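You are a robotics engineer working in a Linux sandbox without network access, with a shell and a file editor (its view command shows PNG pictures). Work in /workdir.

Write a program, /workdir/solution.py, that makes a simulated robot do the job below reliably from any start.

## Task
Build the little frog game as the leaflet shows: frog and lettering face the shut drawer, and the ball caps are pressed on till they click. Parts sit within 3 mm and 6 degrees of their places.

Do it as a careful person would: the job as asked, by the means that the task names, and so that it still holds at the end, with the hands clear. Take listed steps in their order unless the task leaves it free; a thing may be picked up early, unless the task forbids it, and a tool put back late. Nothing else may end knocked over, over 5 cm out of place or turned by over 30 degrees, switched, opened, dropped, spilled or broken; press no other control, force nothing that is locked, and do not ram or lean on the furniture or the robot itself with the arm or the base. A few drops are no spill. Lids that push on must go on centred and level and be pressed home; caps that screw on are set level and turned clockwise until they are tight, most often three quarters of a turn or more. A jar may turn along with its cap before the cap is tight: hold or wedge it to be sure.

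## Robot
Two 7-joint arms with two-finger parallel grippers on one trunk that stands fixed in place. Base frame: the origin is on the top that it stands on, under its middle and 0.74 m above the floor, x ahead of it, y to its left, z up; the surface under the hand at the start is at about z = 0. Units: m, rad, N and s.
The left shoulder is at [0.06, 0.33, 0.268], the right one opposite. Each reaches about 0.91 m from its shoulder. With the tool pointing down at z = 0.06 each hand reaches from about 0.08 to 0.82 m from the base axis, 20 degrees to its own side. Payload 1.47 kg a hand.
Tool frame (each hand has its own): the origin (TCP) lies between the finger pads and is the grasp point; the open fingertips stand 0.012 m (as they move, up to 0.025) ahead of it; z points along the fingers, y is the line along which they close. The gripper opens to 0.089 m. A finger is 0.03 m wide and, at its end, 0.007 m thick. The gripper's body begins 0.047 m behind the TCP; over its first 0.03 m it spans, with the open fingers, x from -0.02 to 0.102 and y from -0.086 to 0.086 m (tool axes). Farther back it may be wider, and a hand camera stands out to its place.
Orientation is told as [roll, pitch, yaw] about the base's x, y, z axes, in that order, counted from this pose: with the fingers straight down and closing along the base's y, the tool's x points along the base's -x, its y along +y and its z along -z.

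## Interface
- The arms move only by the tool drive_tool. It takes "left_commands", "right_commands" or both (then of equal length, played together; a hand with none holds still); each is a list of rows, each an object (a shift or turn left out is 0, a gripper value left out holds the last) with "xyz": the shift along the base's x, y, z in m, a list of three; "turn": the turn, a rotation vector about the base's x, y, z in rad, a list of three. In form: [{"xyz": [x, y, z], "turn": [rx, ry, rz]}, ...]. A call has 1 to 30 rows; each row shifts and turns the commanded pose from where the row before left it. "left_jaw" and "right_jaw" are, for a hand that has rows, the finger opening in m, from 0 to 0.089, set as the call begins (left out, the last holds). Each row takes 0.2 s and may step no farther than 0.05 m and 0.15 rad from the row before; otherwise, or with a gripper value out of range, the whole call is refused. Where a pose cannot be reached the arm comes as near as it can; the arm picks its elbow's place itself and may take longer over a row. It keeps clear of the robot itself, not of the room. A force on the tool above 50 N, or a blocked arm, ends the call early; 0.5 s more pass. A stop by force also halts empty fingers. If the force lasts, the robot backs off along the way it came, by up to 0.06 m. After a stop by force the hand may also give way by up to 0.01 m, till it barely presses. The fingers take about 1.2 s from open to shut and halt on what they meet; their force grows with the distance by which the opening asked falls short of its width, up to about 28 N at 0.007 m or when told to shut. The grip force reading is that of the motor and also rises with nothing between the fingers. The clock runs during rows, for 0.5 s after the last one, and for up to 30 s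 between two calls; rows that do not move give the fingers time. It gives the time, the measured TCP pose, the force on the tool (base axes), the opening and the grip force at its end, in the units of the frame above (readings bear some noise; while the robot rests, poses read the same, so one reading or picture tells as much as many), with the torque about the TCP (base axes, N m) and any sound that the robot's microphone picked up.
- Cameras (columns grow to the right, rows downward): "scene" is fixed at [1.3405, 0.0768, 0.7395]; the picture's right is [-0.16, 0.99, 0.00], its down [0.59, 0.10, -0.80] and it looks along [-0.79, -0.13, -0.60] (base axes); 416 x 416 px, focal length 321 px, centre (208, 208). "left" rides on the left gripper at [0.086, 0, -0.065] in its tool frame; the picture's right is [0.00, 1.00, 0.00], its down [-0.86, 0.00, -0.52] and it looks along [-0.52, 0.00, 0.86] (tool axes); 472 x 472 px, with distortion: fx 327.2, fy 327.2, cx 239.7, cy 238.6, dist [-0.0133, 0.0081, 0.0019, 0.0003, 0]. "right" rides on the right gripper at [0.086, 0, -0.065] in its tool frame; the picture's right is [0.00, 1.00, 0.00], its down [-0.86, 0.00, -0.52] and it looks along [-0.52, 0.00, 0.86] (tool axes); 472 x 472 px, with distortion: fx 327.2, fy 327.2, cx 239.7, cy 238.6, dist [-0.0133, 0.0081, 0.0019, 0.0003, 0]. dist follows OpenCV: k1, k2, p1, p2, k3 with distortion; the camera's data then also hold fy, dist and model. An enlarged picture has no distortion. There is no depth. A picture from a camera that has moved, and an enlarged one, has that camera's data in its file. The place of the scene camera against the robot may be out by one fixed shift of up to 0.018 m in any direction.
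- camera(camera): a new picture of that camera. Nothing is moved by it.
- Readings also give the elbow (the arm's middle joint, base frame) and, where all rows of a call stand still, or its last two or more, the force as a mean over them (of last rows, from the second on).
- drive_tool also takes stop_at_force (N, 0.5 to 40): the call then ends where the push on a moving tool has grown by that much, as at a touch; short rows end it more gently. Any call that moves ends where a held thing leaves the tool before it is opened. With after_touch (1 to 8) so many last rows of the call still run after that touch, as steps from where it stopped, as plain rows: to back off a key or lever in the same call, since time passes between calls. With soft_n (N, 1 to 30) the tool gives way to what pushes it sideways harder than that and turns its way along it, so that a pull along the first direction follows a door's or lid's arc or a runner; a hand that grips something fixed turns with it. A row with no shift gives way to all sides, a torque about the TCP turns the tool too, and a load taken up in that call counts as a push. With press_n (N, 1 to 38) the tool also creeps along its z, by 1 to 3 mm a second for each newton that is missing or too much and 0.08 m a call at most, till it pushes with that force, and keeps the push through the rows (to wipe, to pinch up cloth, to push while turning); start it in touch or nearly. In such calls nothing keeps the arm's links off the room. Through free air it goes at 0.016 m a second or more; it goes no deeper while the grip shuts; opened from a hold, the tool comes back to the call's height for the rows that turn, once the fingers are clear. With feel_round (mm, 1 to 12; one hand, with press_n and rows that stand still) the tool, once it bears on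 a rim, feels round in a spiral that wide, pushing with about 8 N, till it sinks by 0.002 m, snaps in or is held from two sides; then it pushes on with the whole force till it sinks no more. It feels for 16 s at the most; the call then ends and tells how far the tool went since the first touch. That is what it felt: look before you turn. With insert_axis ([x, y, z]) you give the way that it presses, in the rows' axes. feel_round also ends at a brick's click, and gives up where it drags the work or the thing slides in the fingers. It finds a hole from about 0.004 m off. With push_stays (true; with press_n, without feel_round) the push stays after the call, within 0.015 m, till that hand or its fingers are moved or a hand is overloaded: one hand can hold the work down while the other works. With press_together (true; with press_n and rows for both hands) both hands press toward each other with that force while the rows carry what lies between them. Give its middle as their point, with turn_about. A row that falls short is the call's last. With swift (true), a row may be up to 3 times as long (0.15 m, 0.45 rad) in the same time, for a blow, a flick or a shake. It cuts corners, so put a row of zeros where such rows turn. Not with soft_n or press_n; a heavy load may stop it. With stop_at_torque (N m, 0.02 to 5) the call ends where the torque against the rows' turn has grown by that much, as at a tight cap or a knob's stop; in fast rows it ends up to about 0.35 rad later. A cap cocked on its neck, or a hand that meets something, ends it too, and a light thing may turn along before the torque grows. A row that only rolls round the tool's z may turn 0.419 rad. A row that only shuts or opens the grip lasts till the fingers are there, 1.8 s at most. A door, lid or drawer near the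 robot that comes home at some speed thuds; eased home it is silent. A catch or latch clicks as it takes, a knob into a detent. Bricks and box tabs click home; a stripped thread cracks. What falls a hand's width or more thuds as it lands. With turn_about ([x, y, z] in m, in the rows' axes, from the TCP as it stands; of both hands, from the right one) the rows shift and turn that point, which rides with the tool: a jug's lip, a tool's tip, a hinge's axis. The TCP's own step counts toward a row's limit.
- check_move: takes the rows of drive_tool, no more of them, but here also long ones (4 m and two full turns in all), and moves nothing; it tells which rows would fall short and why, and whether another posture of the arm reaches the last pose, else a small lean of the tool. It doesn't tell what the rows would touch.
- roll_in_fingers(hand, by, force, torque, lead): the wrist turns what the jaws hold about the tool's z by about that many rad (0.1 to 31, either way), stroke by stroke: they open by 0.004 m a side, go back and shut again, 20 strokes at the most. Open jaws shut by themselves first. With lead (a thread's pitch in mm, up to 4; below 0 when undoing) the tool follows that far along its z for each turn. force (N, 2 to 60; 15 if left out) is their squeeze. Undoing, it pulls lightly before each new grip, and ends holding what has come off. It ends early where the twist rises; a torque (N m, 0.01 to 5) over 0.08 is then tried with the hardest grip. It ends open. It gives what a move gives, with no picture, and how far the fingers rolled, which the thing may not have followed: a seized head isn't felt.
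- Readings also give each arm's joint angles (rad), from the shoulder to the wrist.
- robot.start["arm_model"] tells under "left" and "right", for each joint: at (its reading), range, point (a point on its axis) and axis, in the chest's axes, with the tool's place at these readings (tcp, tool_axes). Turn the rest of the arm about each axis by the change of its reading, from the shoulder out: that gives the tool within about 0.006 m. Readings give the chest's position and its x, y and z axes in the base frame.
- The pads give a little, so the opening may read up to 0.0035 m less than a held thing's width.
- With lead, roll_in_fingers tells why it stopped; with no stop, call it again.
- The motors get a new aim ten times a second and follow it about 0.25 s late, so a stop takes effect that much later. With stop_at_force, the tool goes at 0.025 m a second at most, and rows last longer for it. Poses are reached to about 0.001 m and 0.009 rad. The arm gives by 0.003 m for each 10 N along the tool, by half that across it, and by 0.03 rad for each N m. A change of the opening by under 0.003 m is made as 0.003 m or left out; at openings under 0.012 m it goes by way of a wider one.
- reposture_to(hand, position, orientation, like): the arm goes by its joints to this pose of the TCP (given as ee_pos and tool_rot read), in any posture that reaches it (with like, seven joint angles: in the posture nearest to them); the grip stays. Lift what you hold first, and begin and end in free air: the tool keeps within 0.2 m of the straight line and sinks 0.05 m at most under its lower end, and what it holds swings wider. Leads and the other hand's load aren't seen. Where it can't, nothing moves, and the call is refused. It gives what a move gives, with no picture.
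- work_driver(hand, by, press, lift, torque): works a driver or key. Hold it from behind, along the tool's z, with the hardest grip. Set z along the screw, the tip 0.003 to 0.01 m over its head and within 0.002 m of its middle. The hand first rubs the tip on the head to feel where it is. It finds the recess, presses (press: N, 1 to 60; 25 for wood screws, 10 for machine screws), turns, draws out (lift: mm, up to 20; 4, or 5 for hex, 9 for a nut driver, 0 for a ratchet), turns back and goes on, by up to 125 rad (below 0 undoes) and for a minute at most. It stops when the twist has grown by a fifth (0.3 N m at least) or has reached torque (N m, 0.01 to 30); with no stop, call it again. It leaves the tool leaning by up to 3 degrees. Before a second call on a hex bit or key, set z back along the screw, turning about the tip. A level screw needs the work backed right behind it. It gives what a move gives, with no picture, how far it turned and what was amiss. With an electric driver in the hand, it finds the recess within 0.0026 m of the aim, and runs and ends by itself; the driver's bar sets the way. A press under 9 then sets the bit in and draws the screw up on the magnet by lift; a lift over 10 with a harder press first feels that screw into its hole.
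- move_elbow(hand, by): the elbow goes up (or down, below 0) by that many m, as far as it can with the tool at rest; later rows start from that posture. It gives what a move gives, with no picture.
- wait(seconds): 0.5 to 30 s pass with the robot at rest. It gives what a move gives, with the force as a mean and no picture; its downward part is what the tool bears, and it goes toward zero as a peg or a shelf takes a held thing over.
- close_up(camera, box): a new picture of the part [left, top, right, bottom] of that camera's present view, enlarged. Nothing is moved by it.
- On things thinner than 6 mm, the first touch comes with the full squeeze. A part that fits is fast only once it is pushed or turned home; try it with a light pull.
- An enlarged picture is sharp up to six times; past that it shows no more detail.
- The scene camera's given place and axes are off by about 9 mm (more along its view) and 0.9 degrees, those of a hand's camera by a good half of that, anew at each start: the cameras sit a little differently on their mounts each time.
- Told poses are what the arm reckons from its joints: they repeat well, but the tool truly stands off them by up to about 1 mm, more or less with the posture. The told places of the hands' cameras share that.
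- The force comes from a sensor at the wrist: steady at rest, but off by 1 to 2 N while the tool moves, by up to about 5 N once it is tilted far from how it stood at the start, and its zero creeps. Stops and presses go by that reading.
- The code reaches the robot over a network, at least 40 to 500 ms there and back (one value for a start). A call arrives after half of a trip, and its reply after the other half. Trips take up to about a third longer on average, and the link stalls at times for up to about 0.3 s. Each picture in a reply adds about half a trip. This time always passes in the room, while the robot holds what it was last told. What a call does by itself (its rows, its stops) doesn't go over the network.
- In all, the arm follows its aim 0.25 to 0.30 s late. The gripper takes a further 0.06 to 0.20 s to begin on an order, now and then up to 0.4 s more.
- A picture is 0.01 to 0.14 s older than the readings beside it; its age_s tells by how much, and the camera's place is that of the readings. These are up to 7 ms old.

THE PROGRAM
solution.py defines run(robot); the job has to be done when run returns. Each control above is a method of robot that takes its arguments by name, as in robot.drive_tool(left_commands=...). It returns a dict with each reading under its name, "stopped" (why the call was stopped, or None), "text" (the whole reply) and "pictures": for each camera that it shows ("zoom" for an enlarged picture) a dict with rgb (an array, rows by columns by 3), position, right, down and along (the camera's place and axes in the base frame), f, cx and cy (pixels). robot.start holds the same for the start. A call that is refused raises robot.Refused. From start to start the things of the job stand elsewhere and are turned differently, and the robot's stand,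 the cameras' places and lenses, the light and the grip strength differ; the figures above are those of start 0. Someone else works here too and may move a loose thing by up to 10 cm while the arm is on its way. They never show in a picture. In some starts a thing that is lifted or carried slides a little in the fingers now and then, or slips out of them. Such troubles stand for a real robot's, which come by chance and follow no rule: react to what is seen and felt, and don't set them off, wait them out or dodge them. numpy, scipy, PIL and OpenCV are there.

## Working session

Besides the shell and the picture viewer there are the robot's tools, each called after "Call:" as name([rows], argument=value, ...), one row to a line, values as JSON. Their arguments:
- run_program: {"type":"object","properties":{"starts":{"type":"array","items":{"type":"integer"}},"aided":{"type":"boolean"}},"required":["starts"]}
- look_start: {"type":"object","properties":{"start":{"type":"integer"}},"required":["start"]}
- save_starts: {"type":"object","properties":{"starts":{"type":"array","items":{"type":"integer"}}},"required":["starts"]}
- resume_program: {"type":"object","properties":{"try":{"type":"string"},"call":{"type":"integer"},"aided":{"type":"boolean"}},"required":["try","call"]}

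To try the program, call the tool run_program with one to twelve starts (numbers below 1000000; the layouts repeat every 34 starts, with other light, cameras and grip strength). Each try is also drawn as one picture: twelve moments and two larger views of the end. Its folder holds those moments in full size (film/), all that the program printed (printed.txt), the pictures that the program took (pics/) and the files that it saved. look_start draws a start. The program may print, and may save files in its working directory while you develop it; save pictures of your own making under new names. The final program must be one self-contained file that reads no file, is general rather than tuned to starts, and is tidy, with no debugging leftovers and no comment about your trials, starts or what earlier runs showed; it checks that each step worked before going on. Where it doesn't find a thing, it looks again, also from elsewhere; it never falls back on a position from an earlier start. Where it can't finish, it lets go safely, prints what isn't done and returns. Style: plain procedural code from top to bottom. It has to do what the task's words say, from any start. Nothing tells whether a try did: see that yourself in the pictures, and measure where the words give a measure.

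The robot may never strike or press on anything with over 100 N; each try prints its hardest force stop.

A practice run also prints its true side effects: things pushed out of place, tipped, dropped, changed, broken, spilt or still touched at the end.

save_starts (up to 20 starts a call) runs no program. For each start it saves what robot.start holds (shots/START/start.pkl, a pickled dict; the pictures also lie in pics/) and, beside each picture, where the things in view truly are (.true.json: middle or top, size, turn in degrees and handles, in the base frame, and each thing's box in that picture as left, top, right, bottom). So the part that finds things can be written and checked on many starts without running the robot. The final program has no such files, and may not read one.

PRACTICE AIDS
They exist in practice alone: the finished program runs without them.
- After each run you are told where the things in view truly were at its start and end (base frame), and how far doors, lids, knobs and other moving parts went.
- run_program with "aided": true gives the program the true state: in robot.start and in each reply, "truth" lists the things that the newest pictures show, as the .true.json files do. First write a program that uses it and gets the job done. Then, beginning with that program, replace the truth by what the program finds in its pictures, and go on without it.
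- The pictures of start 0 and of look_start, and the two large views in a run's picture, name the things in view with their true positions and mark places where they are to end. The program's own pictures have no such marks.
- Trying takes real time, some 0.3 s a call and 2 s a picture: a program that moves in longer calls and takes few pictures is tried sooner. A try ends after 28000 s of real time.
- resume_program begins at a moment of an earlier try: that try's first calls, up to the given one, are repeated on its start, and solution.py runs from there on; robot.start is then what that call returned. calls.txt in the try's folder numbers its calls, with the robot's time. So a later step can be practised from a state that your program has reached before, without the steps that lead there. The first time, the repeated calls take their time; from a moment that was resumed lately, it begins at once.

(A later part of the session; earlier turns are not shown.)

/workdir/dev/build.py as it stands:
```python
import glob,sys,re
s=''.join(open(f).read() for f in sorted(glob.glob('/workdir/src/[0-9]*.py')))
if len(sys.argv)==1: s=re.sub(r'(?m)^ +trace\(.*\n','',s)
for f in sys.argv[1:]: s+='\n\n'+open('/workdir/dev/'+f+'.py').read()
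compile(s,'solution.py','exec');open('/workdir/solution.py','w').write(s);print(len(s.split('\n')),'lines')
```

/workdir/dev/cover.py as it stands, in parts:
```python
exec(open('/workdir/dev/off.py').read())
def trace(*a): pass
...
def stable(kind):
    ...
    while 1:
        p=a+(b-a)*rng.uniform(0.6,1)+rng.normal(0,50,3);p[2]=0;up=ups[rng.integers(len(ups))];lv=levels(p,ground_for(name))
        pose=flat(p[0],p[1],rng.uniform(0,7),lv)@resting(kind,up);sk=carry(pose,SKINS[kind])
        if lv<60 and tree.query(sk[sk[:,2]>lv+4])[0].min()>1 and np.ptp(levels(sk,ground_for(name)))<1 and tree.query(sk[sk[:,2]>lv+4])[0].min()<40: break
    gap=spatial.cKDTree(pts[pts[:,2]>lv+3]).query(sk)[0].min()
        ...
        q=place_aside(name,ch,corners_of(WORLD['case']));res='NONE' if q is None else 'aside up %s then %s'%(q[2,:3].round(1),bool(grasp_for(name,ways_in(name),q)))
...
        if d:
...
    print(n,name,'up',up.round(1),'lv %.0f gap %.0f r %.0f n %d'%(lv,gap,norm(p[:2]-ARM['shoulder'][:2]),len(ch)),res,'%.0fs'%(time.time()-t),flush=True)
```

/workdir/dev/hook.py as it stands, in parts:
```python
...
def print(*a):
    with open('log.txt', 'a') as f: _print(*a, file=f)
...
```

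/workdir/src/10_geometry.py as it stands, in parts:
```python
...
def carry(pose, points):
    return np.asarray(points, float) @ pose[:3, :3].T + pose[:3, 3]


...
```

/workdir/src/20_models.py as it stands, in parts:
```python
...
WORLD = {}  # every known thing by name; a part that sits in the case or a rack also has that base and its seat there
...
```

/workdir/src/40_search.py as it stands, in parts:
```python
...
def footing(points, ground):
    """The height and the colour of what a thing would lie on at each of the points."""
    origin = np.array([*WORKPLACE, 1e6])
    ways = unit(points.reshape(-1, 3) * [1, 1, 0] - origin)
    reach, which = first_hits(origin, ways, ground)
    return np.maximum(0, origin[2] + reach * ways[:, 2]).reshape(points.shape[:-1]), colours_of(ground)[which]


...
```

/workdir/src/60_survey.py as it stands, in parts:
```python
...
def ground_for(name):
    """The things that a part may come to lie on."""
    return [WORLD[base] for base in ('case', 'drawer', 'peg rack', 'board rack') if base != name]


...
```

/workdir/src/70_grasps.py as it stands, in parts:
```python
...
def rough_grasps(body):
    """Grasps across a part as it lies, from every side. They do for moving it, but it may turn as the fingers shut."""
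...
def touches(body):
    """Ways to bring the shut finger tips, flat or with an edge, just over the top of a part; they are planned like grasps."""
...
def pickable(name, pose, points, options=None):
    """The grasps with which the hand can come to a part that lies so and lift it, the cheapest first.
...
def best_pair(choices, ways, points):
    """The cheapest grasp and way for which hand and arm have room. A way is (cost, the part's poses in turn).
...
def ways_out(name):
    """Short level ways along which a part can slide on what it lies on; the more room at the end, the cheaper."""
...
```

```bash
cd /workdir
python - <<'EOF'
s=open('dev/cover.py').read()
s=s.replace("exec(open('/workdir/dev/off.py').read())","exec(open('/workdir/dev/off.py').read())\ndef trace(*a): pass\nlevels=lambda p,g: footing(p,g)[0]")
s=s.replace("p=a+(b-a)*rng.uniform(0,1)+rng.normal(0,50,3)","p=a+(b-a)*rng.uniform(0.6,1)+rng.normal(0,50,3)")
s=s.replace("and np.ptp(levels(sk,ground_for(name)))<1: break","and np.ptp(levels(sk,ground_for(name)))<1 and tree.query(sk[sk[:,2]>lv+4])[0].min()<40: break").replace("[0].min()>3 and","[0].min()>1 and")
s=s.replace("    print(n,name,'up'","""    if res=='NONE':
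        r=pickable(name,pose,pts,rough_grasps(WORLD[name]));res='rough %.1f'%r[0]['cost'] if r else 'NONE'
    if res=='NONE':
        tc=pickable(name,pose,pts,touches(WORLD[name]));wo=ways_out(name);d=best_pair(tc,wo,pts);res='NONE touches %d ways %d'%(len(tc),len(wo))
        if d:
            q=d['way'][-1];res='drag %.1f by %s then %d/%d'%(d['cost'],(inv(path[-1])@q-inv(path[-1])@pose)[:2,3].round(),len(pickable(name,q,pts)),len(pickable(name,q,pts,rough_grasps(dict(WORLD[name],pose=q)))))
    res+=' at %s'%carry(inv(path[-1]),p)[:2].round()
    print(n,name,'up'""")
open('dev/cover.py','w').write(s)
EOF
(timeout 550 python dev/cover.py cap_2 22 1 > /tmp/c1.txt 2>&1 &) ; timeout 550 python dev/cover.py post_2 22 2 > /tmp/c2.txt 2>&1; sleep 5; cat /tmp/c1.txt /tmp/c2.txt
```

```text
16 cap 2 up [1. 0. 0.] lv 58 gap 20 r 447 n 0 drag -1.9 by [-13.   7.] then 0/2 at [59. 44.] 158s
17 cap 2 up [1. 0. 0.] lv 0 gap 3 r 678 n 0 drag 0.9 by [40. -6.] then 16/244 at [141. 101.] 33s
28 cap 2 up [1. 0. 0.] lv 0 gap 6 r 444 n 0 rough 1.7 at [ 58. 130.] 32s
18 cap 2 up [1. 0. 0.] lv 0 gap 8 r 444 n 0 rough 1.6 at [ 67. 130.] 28s
28 cap 2 up [1. 0. 0.] lv 58 gap 17 r 542 n 6 aside up [1. 0. 0.] then True at [ 58. -45.] 10s
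27 cap 2 up [1. 0. 0.] lv 0 gap 4 r 655 n 0 NONE touches 0 ways 37 at [141.  45.] 28s
2 cap 2 up [1. 0. 0.] lv 58 gap 4 r 438 n 3 aside up [1. 0. 0.] then True at [44. 42.] 21s
8 cap 2 up [1. 0. 0.] lv 0 gap 6 r 267 n 0 drag -0.2 by [-0. 40.] then 12/76 at [-78. 133.] 44s
7 cap 2 up [1. 0. 0.] lv 58 gap 9 r 388 n 1 aside up [1. 0. 0.] then True at [-29.  55.] 13s
28 post 2 up [0. 1. 0.] lv 58 gap 13 r 498 n 1 aside up [0. 1. 0.] then True at [69. 41.] 24s
29 post 2 up [0. 1. 0.] lv 58 gap 1 r 494 n 0 rough 1.7 at [68. 17.] 43s
23 post 2 up [1. 0. 0.] lv 0 gap 8 r 532 n 26 rack 2.4 w18 at [  69. -148.] 1s
28 post 2 up [0. 1. 0.] lv 58 gap 21 r 571 n 83 aside up [0. 1. 0.] then True at [ 79. -65.] 26s
25 post 2 up [0. 1. 0.] lv 58 gap 2 r 426 n 75 aside up [0. 1. 0.] then True at [ 81. -69.] 9s
1 post 2 up [0. 1. 0.] lv 58 gap 3 r 495 n 12 aside up [0. 1. 0.] then True at [40. 53.] 8s
17 post 2 up [1. 0. 0.] lv 58 gap 8 r 436 n 20 aside up [1. 0. 0.] then True at [-77. -83.] 5s
20 post 2 up [0. 1. 0.] lv 58 gap 35 r 637 n 66 aside up [0. 1. 0.] then True at [ 80. -48.] 7s
19 post 2 up [0. 1. 0.] lv 58 gap 6 r 426 n 0 rough 2.0 at [ -6. -65.] 45s
3 post 2 up [0. 1. 0.] lv 58 gap 7 r 599 n 29 direct 3.5 w12 at [63. 30.] 4s
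12 post 2 up [1. 0. 0.] lv 58 gap 9 r 482 n 0 rough 2.0 at [ -2. -72.] 43s
28 post 2 up [1. 0. 0.] lv 58 gap 34 r 550 n 6 rack 2.9 w18 at [ 40. -75.] 4s
20 post 2 up [1. 0. 0.] lv 58 gap 1 r 552 n 0 rough 2.0 at [ -7. -48.] 40s
6 post 2 up [0. 1. 0.] lv 0 gap 30 r 592 n 62 aside up [0. 1. 0.] then True at [ -30. -170.] 4s
14 post 2 up [0. 1. 0.] lv 58 gap 4 r 467 n 24 aside up [0. 1. 0.] then False at [-13. -81.] 27s
27 post 2 up [1. 0. 0.] lv 58 gap 31 r 578 n 2 aside up [1. 0. 0.] then False at [65. 60.] 16s
12 post 2 up [1. 0. 0.] lv 58 gap 26 r 508 n 34 aside up [1. 0. 0.] then True at [-86. -55.] 6s
14 post 2 up [0. 1. 0.] lv 58 gap 16 r 586 n 30 aside up [0. 1. 0.] then False at [-63.  38.] 27s
21 post 2 up [1. 0. 0.] lv 58 gap 8 r 465 n 6 direct 2.8 w18 at [ 12. -77.] 5s
31 post 2 up [1. 0. 0.] lv 58 gap 14 r 470 n 29 rack 3.9 w18 at [ 69. -64.] 5s
3 post 2 up [1. 0. 0.] lv 58 gap 7 r 594 n 0 drag -1.5 by [-4. 25.] then 6/32 at [57. 23.] 77s
1 post 2 up [1. 0. 0.] lv 58 gap 3 r 540 n 0 drag -1.6 by [-25.  31.] then 1/28 at [80. 18.] 80s
```

```bash
cd /workdir; cat > dev/drop_plan.py <<'EOF'
def plan_drops(D, rng):
    first = rng.choice(['frog', 'frog', 'bridge 1', 'bridge 2', 'post 1', 'post 2', 'wheel', 'wheel'])
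    D.update(skip=False, parts=[str(first), str(rng.choice(['cap 1', 'cap 2']))])
EOF
python dev/build.py hook full drop
```

```text
2296 lines
```

Call:
run_program(starts=[300,301,302,303,304,305,306,307,308,309,310,311], aided=true)

```text
start 300: the program ran to its end; ended at 4482 s after 1652 calls; force stops 0; side effects: none; picture: runs/042_start300/film.png
truly, at the start (base frame, m): game case middle [0.47, -0.102, 0.089], turned 72.0 degrees; back board middle [0.138, 0.004, 0.07], turned 135.0 degrees; side board middle [0.173, 0.039, 0.053], turned 135.0 degrees; side board middle [0.209, 0.074, 0.053], turned 135.0 degrees; frog middle [0.362, -0.303, 0.033], turned -124.0 degrees; mill post middle [0.368, 0.092, 0.03], turned 135.0 degrees; bridge middle [0.283, 0.177, 0.033], turned -135.0 degrees; mill post middle [0.332, 0.127, 0.03], turned 135.0 degrees; bridge middle [0.23, 0.23, 0.033], turned -135.0 degrees; mill wheel middle [0.648, -0.546, 0.015], turned -135.0 degrees; score drawer middle [0.716, -0.273, 0.019], turned 44.0 degrees; ball cap middle [0.572, -0.522, 0.013], turned 77.0 degrees; ball cap middle [0.756, -0.46, 0.013], turned 139.0 degrees; leaflet middle [0.378, -0.581, 0.133], turned 135.0 degrees
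truly, at the end (base frame, m): game case middle [0.474, -0.1, 0.089], turned 74.0 degrees; back board middle [0.38, -0.072, 0.124], turned 74.0 degrees; side board middle [0.444, -0.205, 0.107], turned 163.0 degrees; side board middle [0.504, 0.005, 0.107], turned 164.0 degrees; frog middle [0.474, -0.101, 0.091], turned 74.0 degrees; mill post middle [0.502, -0.078, 0.083], turned 91.0 degrees; bridge middle [0.453, -0.165, 0.075], turned -107.0 degrees; mill post middle [0.543, -0.093, 0.072], turned -109.0 degrees; bridge middle [0.491, -0.034, 0.075], turned -106.0 degrees; mill wheel middle [0.506, -0.352, 0.015], turned -8.0 degrees; score drawer middle [0.694, -0.174, 0.019], turned 73.0 degrees; ball cap middle [0.348, -0.178, 0.186], turned -121.0 degrees; ball cap middle [0.409, 0.033, 0.186], turned 0.0 degrees
gave up post 1
gave up wheel

start 301: the program ran to its end; ended at 217 s after 77 calls; force stops 0; side effects: rana drawer is still touched; picture: runs/042_start301/film.png
truly, at the start (base frame, m): game case middle [0.509, -0.073, 0.089], turned 118.0 degrees; back board middle [0.173, 0.039, 0.07], turned 135.0 degrees; side board middle [0.209, 0.074, 0.053], turned 135.0 degrees; side board middle [0.244, 0.11, 0.053], turned 135.0 degrees; frog middle [0.47, -0.307, 0.033], turned 8.0 degrees; mill post middle [0.403, 0.127, 0.03], turned 135.0 degrees; bridge middle [0.318, 0.212, 0.033], turned -135.0 degrees; mill post middle [0.368, 0.163, 0.03], turned 135.0 degrees; bridge middle [0.265, 0.265, 0.033], turned -135.0 degrees; mill wheel middle [0.614, -0.448, 0.015], turned -10.0 degrees; score drawer middle [0.711, -0.289, 0.019], turned -54.0 degrees; ball cap middle [0.723, -0.509, 0.013], turned 96.0 degrees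; ball cap middle [0.525, -0.357, 0.013], turned 65.0 degrees; leaflet middle [0.432, -0.537, 0.133], turned 128.0 degrees
truly, at the end (base frame, m): game case middle [0.423, -0.125, 0.089], turned 126.0 degrees; back board middle [0.173, 0.039, 0.07], turned 135.0 degrees; side board middle [0.209, 0.074, 0.053], turned 135.0 degrees; side board middle [0.244, 0.11, 0.053], turned 135.0 degrees; frog middle [0.23, -0.211, 0.033], turned 45.0 degrees; mill post middle [0.403, 0.127, 0.03], turned 135.0 degrees; bridge middle [0.318, 0.212, 0.033], turned -135.0 degrees; mill post middle [0.368, 0.163, 0.03], turned 135.0 degrees; bridge middle [0.265, 0.265, 0.033], turned -135.0 degrees; mill wheel middle [0.614, -0.448, 0.015], turned -10.0 degrees; score drawer middle [0.394, -0.075, 0.22], turned -5.0 degrees; ball cap middle [0.723, -0.509, 0.013], turned 96.0 degrees; ball cap middle [0.525, -0.357, 0.013], turned 65.0 degrees; leaflet middle [0.432, -0.537, 0.133], turned 128.0 degrees
EXC me, corners_of(WORLD['case']) if kept_free is None else kept_free)[0]
           ~~~~~~~~~~~~~~~~~~~~~~~~~~~~~~~~~~~~~~~~~~~~~~~~~~~~~~~~~~~~~~~~~~~~~~~~~~~~~~~^^^
IndexError: list index out of range

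start 302: the program ran to its end; ended at 1898 s after 727 calls; force stops 0; side effects: none; picture: runs/042_start302/film.png
truly, at the start (base frame, m): game case middle [0.445, -0.088, 0.089], turned -150.0 degrees; back board middle [0.103, 0.039, 0.07], turned 135.0 degrees; side board middle [0.138, 0.074, 0.053], turned 135.0 degrees; side board middle [0.173, 0.11, 0.053], turned 135.0 degrees; frog middle [0.423, -0.347, 0.033], turned 135.0 degrees; mill post middle [0.332, 0.127, 0.03], turned 135.0 degrees; bridge middle [0.247, 0.212, 0.033], turned -135.0 degrees; mill post middle [0.297, 0.163, 0.03], turned 135.0 degrees; bridge middle [0.194, 0.265, 0.033], turned -135.0 degrees; mill wheel middle [0.519, -0.406, 0.015], turned 35.0 degrees; score drawer middle [0.669, -0.294, 0.019], turned 131.0 degrees; ball cap middle [0.652, -0.535, 0.013], turned -145.0 degrees; ball cap middle [0.572, -0.527, 0.013], turned -156.0 degrees; leaflet middle [0.391, -0.574, 0.133], turned 131.0 degrees
truly, at the end (base frame, m): game case middle [0.437, -0.109, 0.089], turned 155.0 degrees; back board middle [0.395, -0.198, 0.124], turned 155.0 degrees; side board middle [0.536, -0.155, 0.107], turned -115.0 degrees; side board middle [0.338, -0.062, 0.107], turned -115.0 degrees; frog middle [0.437, -0.109, 0.091], turned 155.0 degrees; mill post middle [0.488, -0.062, 0.072], turned -25.0 degrees; bridge middle [0.497, -0.139, 0.075], turned -25.0 degrees; mill post middle [0.441, -0.04, 0.072], turned 155.0 degrees; bridge middle [0.375, -0.082, 0.075], turned 155.0 degrees; mill wheel middle [0.464, -0.05, 0.088], turned 155.0 degrees; score drawer middle [0.449, -0.083, 0.027], turned 155.0 degrees; ball cap middle [0.295, -0.153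, 0.186], turned 36.0 degrees; ball cap middle [0.494, -0.246, 0.186], turned -70.0 degrees

start 303: the program ran to its end; ended at 4413 s after 1458 calls; force stops 0; side effects: none; picture: runs/042_start303/film.png
truly, at the start (base frame, m): game case middle [0.417, -0.086, 0.089], turned 149.0 degrees; back board middle [0.138, 0.074, 0.07], turned 135.0 degrees; side board middle [0.173, 0.11, 0.053], turned 135.0 degrees; side board middle [0.209, 0.145, 0.053], turned 135.0 degrees; frog middle [0.484, -0.398, 0.033], turned -22.0 degrees; mill post middle [0.368, 0.163, 0.03], turned 135.0 degrees; bridge middle [0.283, 0.247, 0.033], turned -135.0 degrees; mill post middle [0.332, 0.198, 0.03], turned 135.0 degrees; bridge middle [0.23, 0.301, 0.033], turned -135.0 degrees; mill wheel middle [0.676, -0.481, 0.015], turned -121.0 degrees; score drawer middle [0.745, -0.288, 0.019], turned -138.0 degrees; ball cap middle [0.63, -0.387, 0.013], turned -177.0 degrees; ball cap middle [0.587, -0.183, 0.013], turned -76.0 degrees; leaflet middle [0.378, -0.549, 0.133], turned 135.0 degrees
truly, at the end (base frame, m): game case middle [0.417, -0.086, 0.089], turned 149.0 degrees; back board middle [0.367, -0.17, 0.124], turned 149.0 degrees; side board middle [0.511, -0.141, 0.107], turned -121.0 degrees; side board middle [0.323, -0.03, 0.107], turned -121.0 degrees; frog middle [0.418, -0.084, 0.091], turned 149.0 degrees; mill post middle [0.472, -0.043, 0.072], turned 149.0 degrees; bridge middle [0.475, -0.122, 0.075], turned -30.0 degrees; mill post middle [0.428, -0.017, 0.072], turned -31.0 degrees; bridge middle [0.357, -0.052, 0.075], turned -31.0 degrees; mill wheel middle [0.45, -0.03, 0.088], turned 149.0 degrees; score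 drawer middle [0.536, 0.116, 0.019], turned 149.0 degrees; ball cap middle [0.46, -0.228, 0.186], turned -74.0 degrees; ball cap middle [0.441, -0.173, 0.067], turned 117.0 degrees
gave up cap 2

start 304: the program ran to its end; ended at 1006 s after 442 calls; force stops 1, the hardest at 50 N; side effects: rana cap1 on the floor; picture: runs/042_start304/film.png
truly, at the start (base frame, m): game case middle [0.465, -0.05, 0.089], turned -48.0 degrees; back board middle [0.138, 0.074, 0.07], turned 135.0 degrees; side board middle [0.173, 0.11, 0.053], turned 135.0 degrees; side board middle [0.209, 0.145, 0.053], turned 135.0 degrees; frog middle [0.357, -0.185, 0.033], turned 135.0 degrees; mill post middle [0.368, 0.163, 0.03], turned 135.0 degrees; bridge middle [0.283, 0.247, 0.033], turned -135.0 degrees; mill post middle [0.332, 0.198, 0.03], turned 135.0 degrees; bridge middle [0.23, 0.301, 0.033], turned -135.0 degrees; mill wheel middle [0.581, -0.211, 0.015], turned -19.0 degrees; score drawer middle [0.796, -0.308, 0.019], turned -46.0 degrees; ball cap middle [0.4, -0.294, 0.013], turned 120.0 degrees; ball cap middle [0.495, -0.314, 0.013], turned -27.0 degrees; leaflet middle [0.412, -0.527, 0.133], turned 138.0 degrees
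truly, at the end (base frame, m): game case middle [0.512, -0.036, 0.089], turned -61.0 degrees; back board middle [0.599, 0.012, 0.124], turned -61.0 degrees; side board middle [0.46, 0.06, 0.107], turned 29.0 degrees; side board middle [0.565, -0.132, 0.107], turned 29.0 degrees; frog middle [0.51, -0.036, 0.091], turned -61.0 degrees; mill post middle [0.453, -0.062, 0.064], turned 89.0 degrees; bridge middle [0.481, 0.025, 0.075], turned -61.0 degrees; mill post middle [0.468, -0.089, 0.072], turned 119.0 degrees; bridge middle [0.546, -0.094, 0.075], turned 119.0 degrees; mill wheel middle [0.456, -0.067, 0.084], turned 119.0 degrees; score drawer middle [0.487, -0.052, 0.027], turned -61.0 degrees; ball cap middle [0.546, 0.108, 0.186], turned 149.0 degrees
gave up post 1
gave up cap 2

start 305: the program ran to its end; ended at 4742 s after 1418 calls; force stops 0; side effects: none; picture: runs/042_start305/film.png
truly, at the start (base frame, m): game case middle [0.419, -0.063, 0.089], turned -131.0 degrees; back board middle [0.138, 0.074, 0.07], turned 135.0 degrees; side board middle [0.173, 0.11, 0.053], turned 135.0 degrees; side board middle [0.209, 0.145, 0.053], turned 135.0 degrees; frog middle [0.487, -0.249, 0.033], turned 158.0 degrees; mill post middle [0.368, 0.163, 0.03], turned 135.0 degrees; bridge middle [0.283, 0.247, 0.033], turned -135.0 degrees; mill post middle [0.332, 0.198, 0.03], turned 135.0 degrees; bridge middle [0.23, 0.301, 0.033], turned -135.0 degrees; mill wheel middle [0.342, -0.248, 0.015], turned -66.0 degrees; score drawer middle [0.725, -0.224, 0.019], turned 137.0 degrees; ball cap middle [0.657, -0.425, 0.013], turned -51.0 degrees; ball cap middle [0.625, -0.368, 0.013], turned 65.0 degrees; leaflet middle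 [0.453, -0.531, 0.133], turned 133.0 degrees
truly, at the end (base frame, m): game case middle [0.425, -0.107, 0.089], turned 148.0 degrees; back board middle [0.372, -0.192, 0.124], turned 148.0 degrees; side board middle [0.517, -0.165, 0.107], turned -122.0 degrees; side board middle [0.332, -0.049, 0.107], turned -122.0 degrees; frog middle [0.426, -0.106, 0.091], turned 148.0 degrees; mill post middle [0.481, -0.067, 0.072], turned -32.0 degrees; bridge middle [0.482, -0.145, 0.075], turned 148.0 degrees; mill post middle [0.437, -0.039, 0.072], turned 148.0 degrees; bridge middle [0.367, -0.073, 0.075], turned -32.0 degrees; mill wheel middle [0.459, -0.053, 0.088], turned -32.0 degrees; score drawer middle [0.55, 0.092, 0.019], turned 148.0 degrees; ball cap middle [0.391, -0.157, 0.062], turned 89.0 degrees; ball cap middle [0.465, -0.25, 0.186], turned -77.0 degrees
gave up cap 2

start 306: the program ran to its end; ended at 3134 s after 1276 calls; force stops 0; side effects: none; picture: runs/042_start306/film.png
truly, at the start (base frame, m): game case middle [0.416, -0.094, 0.089], turned 38.0 degrees; back board middle [0.138, 0.074, 0.07], turned 135.0 degrees; side board middle [0.173, 0.11, 0.053], turned 135.0 degrees; side board middle [0.209, 0.145, 0.053], turned 135.0 degrees; frog middle [0.601, -0.443, 0.033], turned 111.0 degrees; mill post middle [0.368, 0.163, 0.03], turned 135.0 degrees; bridge middle [0.283, 0.247, 0.033], turned -135.0 degrees; mill post middle [0.332, 0.198, 0.03], turned 135.0 degrees; bridge middle [0.23, 0.301, 0.033], turned -135.0 degrees; mill wheel middle [0.632, -0.012, 0.015], turned -143.0 degrees; score drawer middle [0.693, -0.201, 0.019], turned -140.0 degrees; ball cap middle [0.454, -0.32, 0.013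], turned 39.0 degrees; ball cap middle [0.808, -0.357, 0.013], turned -92.0 degrees; leaflet middle [0.452, -0.537, 0.133], turned 141.0 degrees
truly, at the end (base frame, m): game case middle [0.416, -0.094, 0.089], turned 38.0 degrees; back board middle [0.356, -0.016, 0.124], turned 38.0 degrees; side board middle [0.33, -0.161, 0.107], turned 128.0 degrees; side board middle [0.502, -0.026, 0.107], turned 128.0 degrees; frog middle [0.417, -0.095, 0.091], turned 38.0 degrees; mill post middle [0.325, 0.049, 0.006], turned -136.0 degrees; bridge middle [0.362, -0.134, 0.075], turned -142.0 degrees; mill post middle [0.477, -0.128, 0.072], turned 38.0 degrees; bridge middle [0.469, -0.05, 0.075], turned -142.0 degrees; mill wheel middle [0.449, -0.146, 0.074], turned 30.0 degrees; score drawer middle [0.561, -0.279, 0.019], turned 38.0 degrees; ball cap middle [0.268, -0.083, 0.186], turned 53.0 degrees; ball cap middle [0.441, 0.052, 0.186], turned 116.0 degrees
gave up post 1

start 307: the program ran to its end; ended at 1480 s after 514 calls; force stops 0; side effects: none; picture: runs/042_start307/film.png
truly, at the start (base frame, m): game case middle [0.444, -0.063, 0.089], turned 51.0 degrees; back board middle [0.138, 0.074, 0.07], turned 135.0 degrees; side board middle [0.173, 0.11, 0.053], turned 135.0 degrees; side board middle [0.209, 0.145, 0.053], turned 135.0 degrees; frog middle [0.23, -0.122, 0.033], turned 142.0 degrees; mill post middle [0.368, 0.163, 0.03], turned 135.0 degrees; bridge middle [0.283, 0.247, 0.033], turned -135.0 degrees; mill post middle [0.332, 0.198, 0.03], turned 135.0 degrees; bridge middle [0.23, 0.301, 0.033], turned -135.0 degrees; mill wheel middle [0.416, -0.309, 0.015], turned 78.0 degrees; score drawer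 middle [0.768, -0.271, 0.019], turned 37.0 degrees; ball cap middle [0.618, -0.364, 0.013], turned 1.0 degrees; ball cap middle [0.513, -0.225, 0.013], turned 21.0 degrees; leaflet middle [0.37, -0.519, 0.133], turned 140.0 degrees
truly, at the end (base frame, m): game case middle [0.426, -0.03, 0.089], turned 67.0 degrees; back board middle [0.334, 0.009, 0.124], turned 67.0 degrees; side board middle [0.385, -0.131, 0.107], turned 157.0 degrees; side board middle [0.467, 0.071, 0.107], turned 157.0 degrees; frog middle [0.426, -0.03, 0.091], turned 67.0 degrees; mill post middle [0.474, -0.079, 0.072], turned -113.0 degrees; bridge middle [0.398, -0.092, 0.075], turned -112.0 degrees; mill post middle [0.494, -0.03, 0.072], turned -113.0 degrees; bridge middle [0.45, 0.033, 0.075], turned -113.0 degrees; mill wheel middle [0.485, -0.054, 0.088], turned 67.0 degrees; score drawer middle [0.453, -0.04, 0.027], turned 67.0 degrees; ball cap middle [0.376, 0.11, 0.186], turned -66.0 degrees; ball cap middle [0.291, -0.094, 0.186], turned -144.0 degrees

start 308: the program ran to its end; ended at 1161 s after 484 calls; force stops 0; side effects: none; picture: runs/042_start308/film.png
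truly, at the start (base frame, m): game case middle [0.388, -0.096, 0.089], turned 50.0 degrees; back board middle [0.138, 0.074, 0.07], turned 135.0 degrees; side board middle [0.173, 0.11, 0.053], turned 135.0 degrees; side board middle [0.209, 0.145, 0.053], turned 135.0 degrees; frog middle [0.569, -0.401, 0.033], turned 25.0 degrees; mill post middle [0.368, 0.163, 0.03], turned 135.0 degrees; bridge middle [0.283, 0.247, 0.033], turned -135.0 degrees; mill post middle [0.332, 0.198, 0.03], turned 135.0 degrees; bridge middle [0.23, 0.301, 0.033], turned -135.0 degrees; mill wheel middle [0.613, 0.016, 0.015], turned 116.0 degrees; score drawer middle [0.689, -0.212, 0.019], turned 122.0 degrees; ball cap middle [0.733, -0.41, 0.013], turned 25.0 degrees; ball cap middle [0.49, -0.259, 0.013], turned 148.0 degrees; leaflet middle [0.373, -0.52, 0.133], turned 129.0 degrees
truly, at the end (base frame, m): game case middle [0.388, -0.096, 0.089], turned 50.0 degrees; back board middle [0.313, -0.032, 0.124], turned 50.0 degrees; side board middle [0.318, -0.18, 0.107], turned 140.0 degrees; side board middle [0.457, -0.012, 0.107], turned 140.0 degrees; frog middle [0.389, -0.096, 0.091], turned 50.0 degrees; mill post middle [0.42, -0.157, 0.072], turned -130.0 degrees; bridge middle [0.343, -0.146, 0.075], turned 50.0 degrees; mill post middle [0.454, -0.117, 0.072], turned -130.0 degrees; bridge middle [0.43, -0.042, 0.075], turned 50.0 degrees; mill wheel middle [0.436, -0.137, 0.088], turned 50.0 degrees; score drawer middle [0.41, -0.114, 0.027], turned 50.0 degrees; ball cap middle [0.382, 0.053, 0.186], turned 155.0 degrees; ball cap middle [0.241, -0.116, 0.186], turned -112.0 degrees

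start 309: the program ran to its end; ended at 6203 s after 2000 calls; force stops 0; side effects: none; picture: runs/042_start309/film.png
truly, at the start (base frame, m): game case middle [0.493, 0.005, 0.089], turned 130.0 degrees; back board middle [0.138, 0.074, 0.07], turned 135.0 degrees; side board middle [0.173, 0.11, 0.053], turned 135.0 degrees; side board middle [0.209, 0.145, 0.053], turned 135.0 degrees; frog middle [0.307, -0.091, 0.033], turned -71.0 degrees; mill post middle [0.368, 0.163, 0.03], turned 135.0 degrees; bridge middle [0.283, 0.247, 0.033], turned -135.0 degrees; mill post middle [0.332, 0.198, 0.03], turned 135.0 degrees; bridge middle [0.23, 0.301, 0.033], turned -135.0 degrees; mill wheel middle [0.604, -0.194, 0.015], turned 32.0 degrees; score drawer middle [0.784, -0.293, 0.019], turned 60.0 degrees; ball cap middle [0.397, -0.187, 0.013], turned -111.0 degrees; ball cap middle [0.664, -0.473, 0.013], turned 129.0 degrees; leaflet middle [0.431, -0.464, 0.133], turned 138.0 degrees
truly, at the end (base frame, m): game case middle [0.5, -0.01, 0.089], turned 53.0 degrees; back board middle [0.421, 0.05, 0.124], turned 54.0 degrees; side board middle [0.435, -0.097, 0.107], turned 143.0 degrees; side board middle [0.565, 0.078, 0.107], turned 144.0 degrees; frog middle [0.502, -0.01, 0.091], turned 54.0 degrees; mill post middle [0.536, -0.068, 0.072], turned 53.0 degrees; bridge middle [0.458, -0.063, 0.075], turned -126.0 degrees; mill post middle [0.567, -0.026, 0.072], turned -126.0 degrees; bridge middle [0.539, 0.047, 0.075], turned -127.0 degrees; mill wheel middle [0.552, -0.047, 0.088], turned -126.0 degrees; score drawer middle [0.523, -0.027, 0.027], turned 53.0 degrees; ball cap middle [0.488, 0.078, 0.03], turned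 -81.0 degrees; ball cap middle [0.354, -0.038, 0.186], turned -172.0 degrees; leaflet middle [0.431, -0.464, 0.133], turned 138.0 degrees
gave up cap 2

start 310: the program ran to its end; ended at 866 s after 380 calls; force stops 0; side effects: none; picture: runs/042_start310/film.png
truly, at the start (base frame, m): game case middle [0.405, -0.056, 0.089], turned 74.0 degrees; back board middle [0.138, 0.074, 0.07], turned 135.0 degrees; side board middle [0.173, 0.11, 0.053], turned 135.0 degrees; side board middle [0.209, 0.145, 0.053], turned 135.0 degrees; frog middle [0.485, -0.328, 0.033], turned 80.0 degrees; mill post middle [0.368, 0.163, 0.03], turned 135.0 degrees; bridge middle [0.283, 0.247, 0.033], turned -135.0 degrees; mill post middle [0.332, 0.198, 0.03], turned 135.0 degrees; bridge middle [0.23, 0.301, 0.033], turned -135.0 degrees; mill wheel middle [0.576, -0.437, 0.015], turned -79.0 degrees; score drawer middle [0.733, -0.313, 0.019], turned 126.0 degrees; ball cap middle [0.694, -0.059, 0.013], turned -32.0 degrees; ball cap middle [0.6, -0.165, 0.013], turned 99.0 degrees; leaflet middle [0.388, -0.504, 0.133], turned 143.0 degrees
truly, at the end (base frame, m): game case middle [0.414, -0.058, 0.089], turned 62.0 degrees; back board middle [0.326, -0.012, 0.124], turned 62.0 degrees; side board middle [0.363, -0.155, 0.107], turned 152.0 degrees; side board middle [0.465, 0.038, 0.107], turned 152.0 degrees; frog middle [0.414, -0.058, 0.091], turned 62.0 degrees; mill post middle [0.458, -0.111, 0.072], turned 62.0 degrees; bridge middle [0.38, -0.117, 0.075], turned 62.0 degrees; mill post middle [0.482, -0.065, 0.072], turned 62.0 degrees; bridge middle [0.444, 0.002, 0.075], turned 62.0 degrees; mill wheel middle [0.471,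 -0.088, 0.088], turned -118.0 degrees; score drawer middle [0.439, -0.072, 0.027], turned 62.0 degrees; ball cap middle [0.377, 0.086, 0.186], turned -54.0 degrees; ball cap middle [0.274, -0.109, 0.186], turned -129.0 degrees

start 311: the program ran to its end; ended at 4417 s after 1937 calls; force stops 0; side effects: none; picture: runs/042_start311/film.png
truly, at the start (base frame, m): game case middle [0.442, -0.063, 0.089], turned 130.0 degrees; back board middle [0.138, 0.074, 0.07], turned 135.0 degrees; side board middle [0.173, 0.11, 0.053], turned 135.0 degrees; side board middle [0.209, 0.145, 0.053], turned 135.0 degrees; frog middle [0.348, -0.223, 0.033], turned 28.0 degrees; mill post middle [0.368, 0.163, 0.03], turned 135.0 degrees; bridge middle [0.283, 0.247, 0.033], turned -135.0 degrees; mill post middle [0.332, 0.198, 0.03], turned 135.0 degrees; bridge middle [0.23, 0.301, 0.033], turned -135.0 degrees; mill wheel middle [0.654, -0.03, 0.015], turned -122.0 degrees; score drawer middle [0.636, -0.275, 0.019], turned -32.0 degrees; ball cap middle [0.716, -0.439, 0.013], turned -31.0 degrees; ball cap middle [0.822, -0.333, 0.013], turned -93.0 degrees; leaflet middle [0.472, -0.532, 0.133], turned 130.0 degrees
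truly, at the end (base frame, m): game case middle [0.413, -0.081, 0.089], turned 137.0 degrees; back board middle [0.346, -0.153, 0.124], turned 137.0 degrees; side board middle [0.494, -0.156, 0.107], turned -133.0 degrees; side board middle [0.334, -0.006, 0.107], turned -133.0 degrees; frog middle [0.413, -0.081, 0.091], turned 137.0 degrees; mill post middle [0.477, -0.053, 0.072], turned 137.0 degrees; bridge middle [0.462, -0.129, 0.075], turned 137.0 degrees; mill post middle [0.385, 0.218, 0.017], turned 45.0 degrees; bridge middle [0.363, -0.036, 0.075], turned 137.0 degrees; mill wheel middle [0.454, -0.033, 0.072], turned -42.0 degrees; score drawer middle [0.575, 0.09, 0.019], turned 137.0 degrees; ball cap middle [0.425, -0.229, 0.186], turned -57.0 degrees; ball cap middle [0.265, -0.079, 0.186], turned 121.0 degrees
gave up post 2
gave up wheel
```

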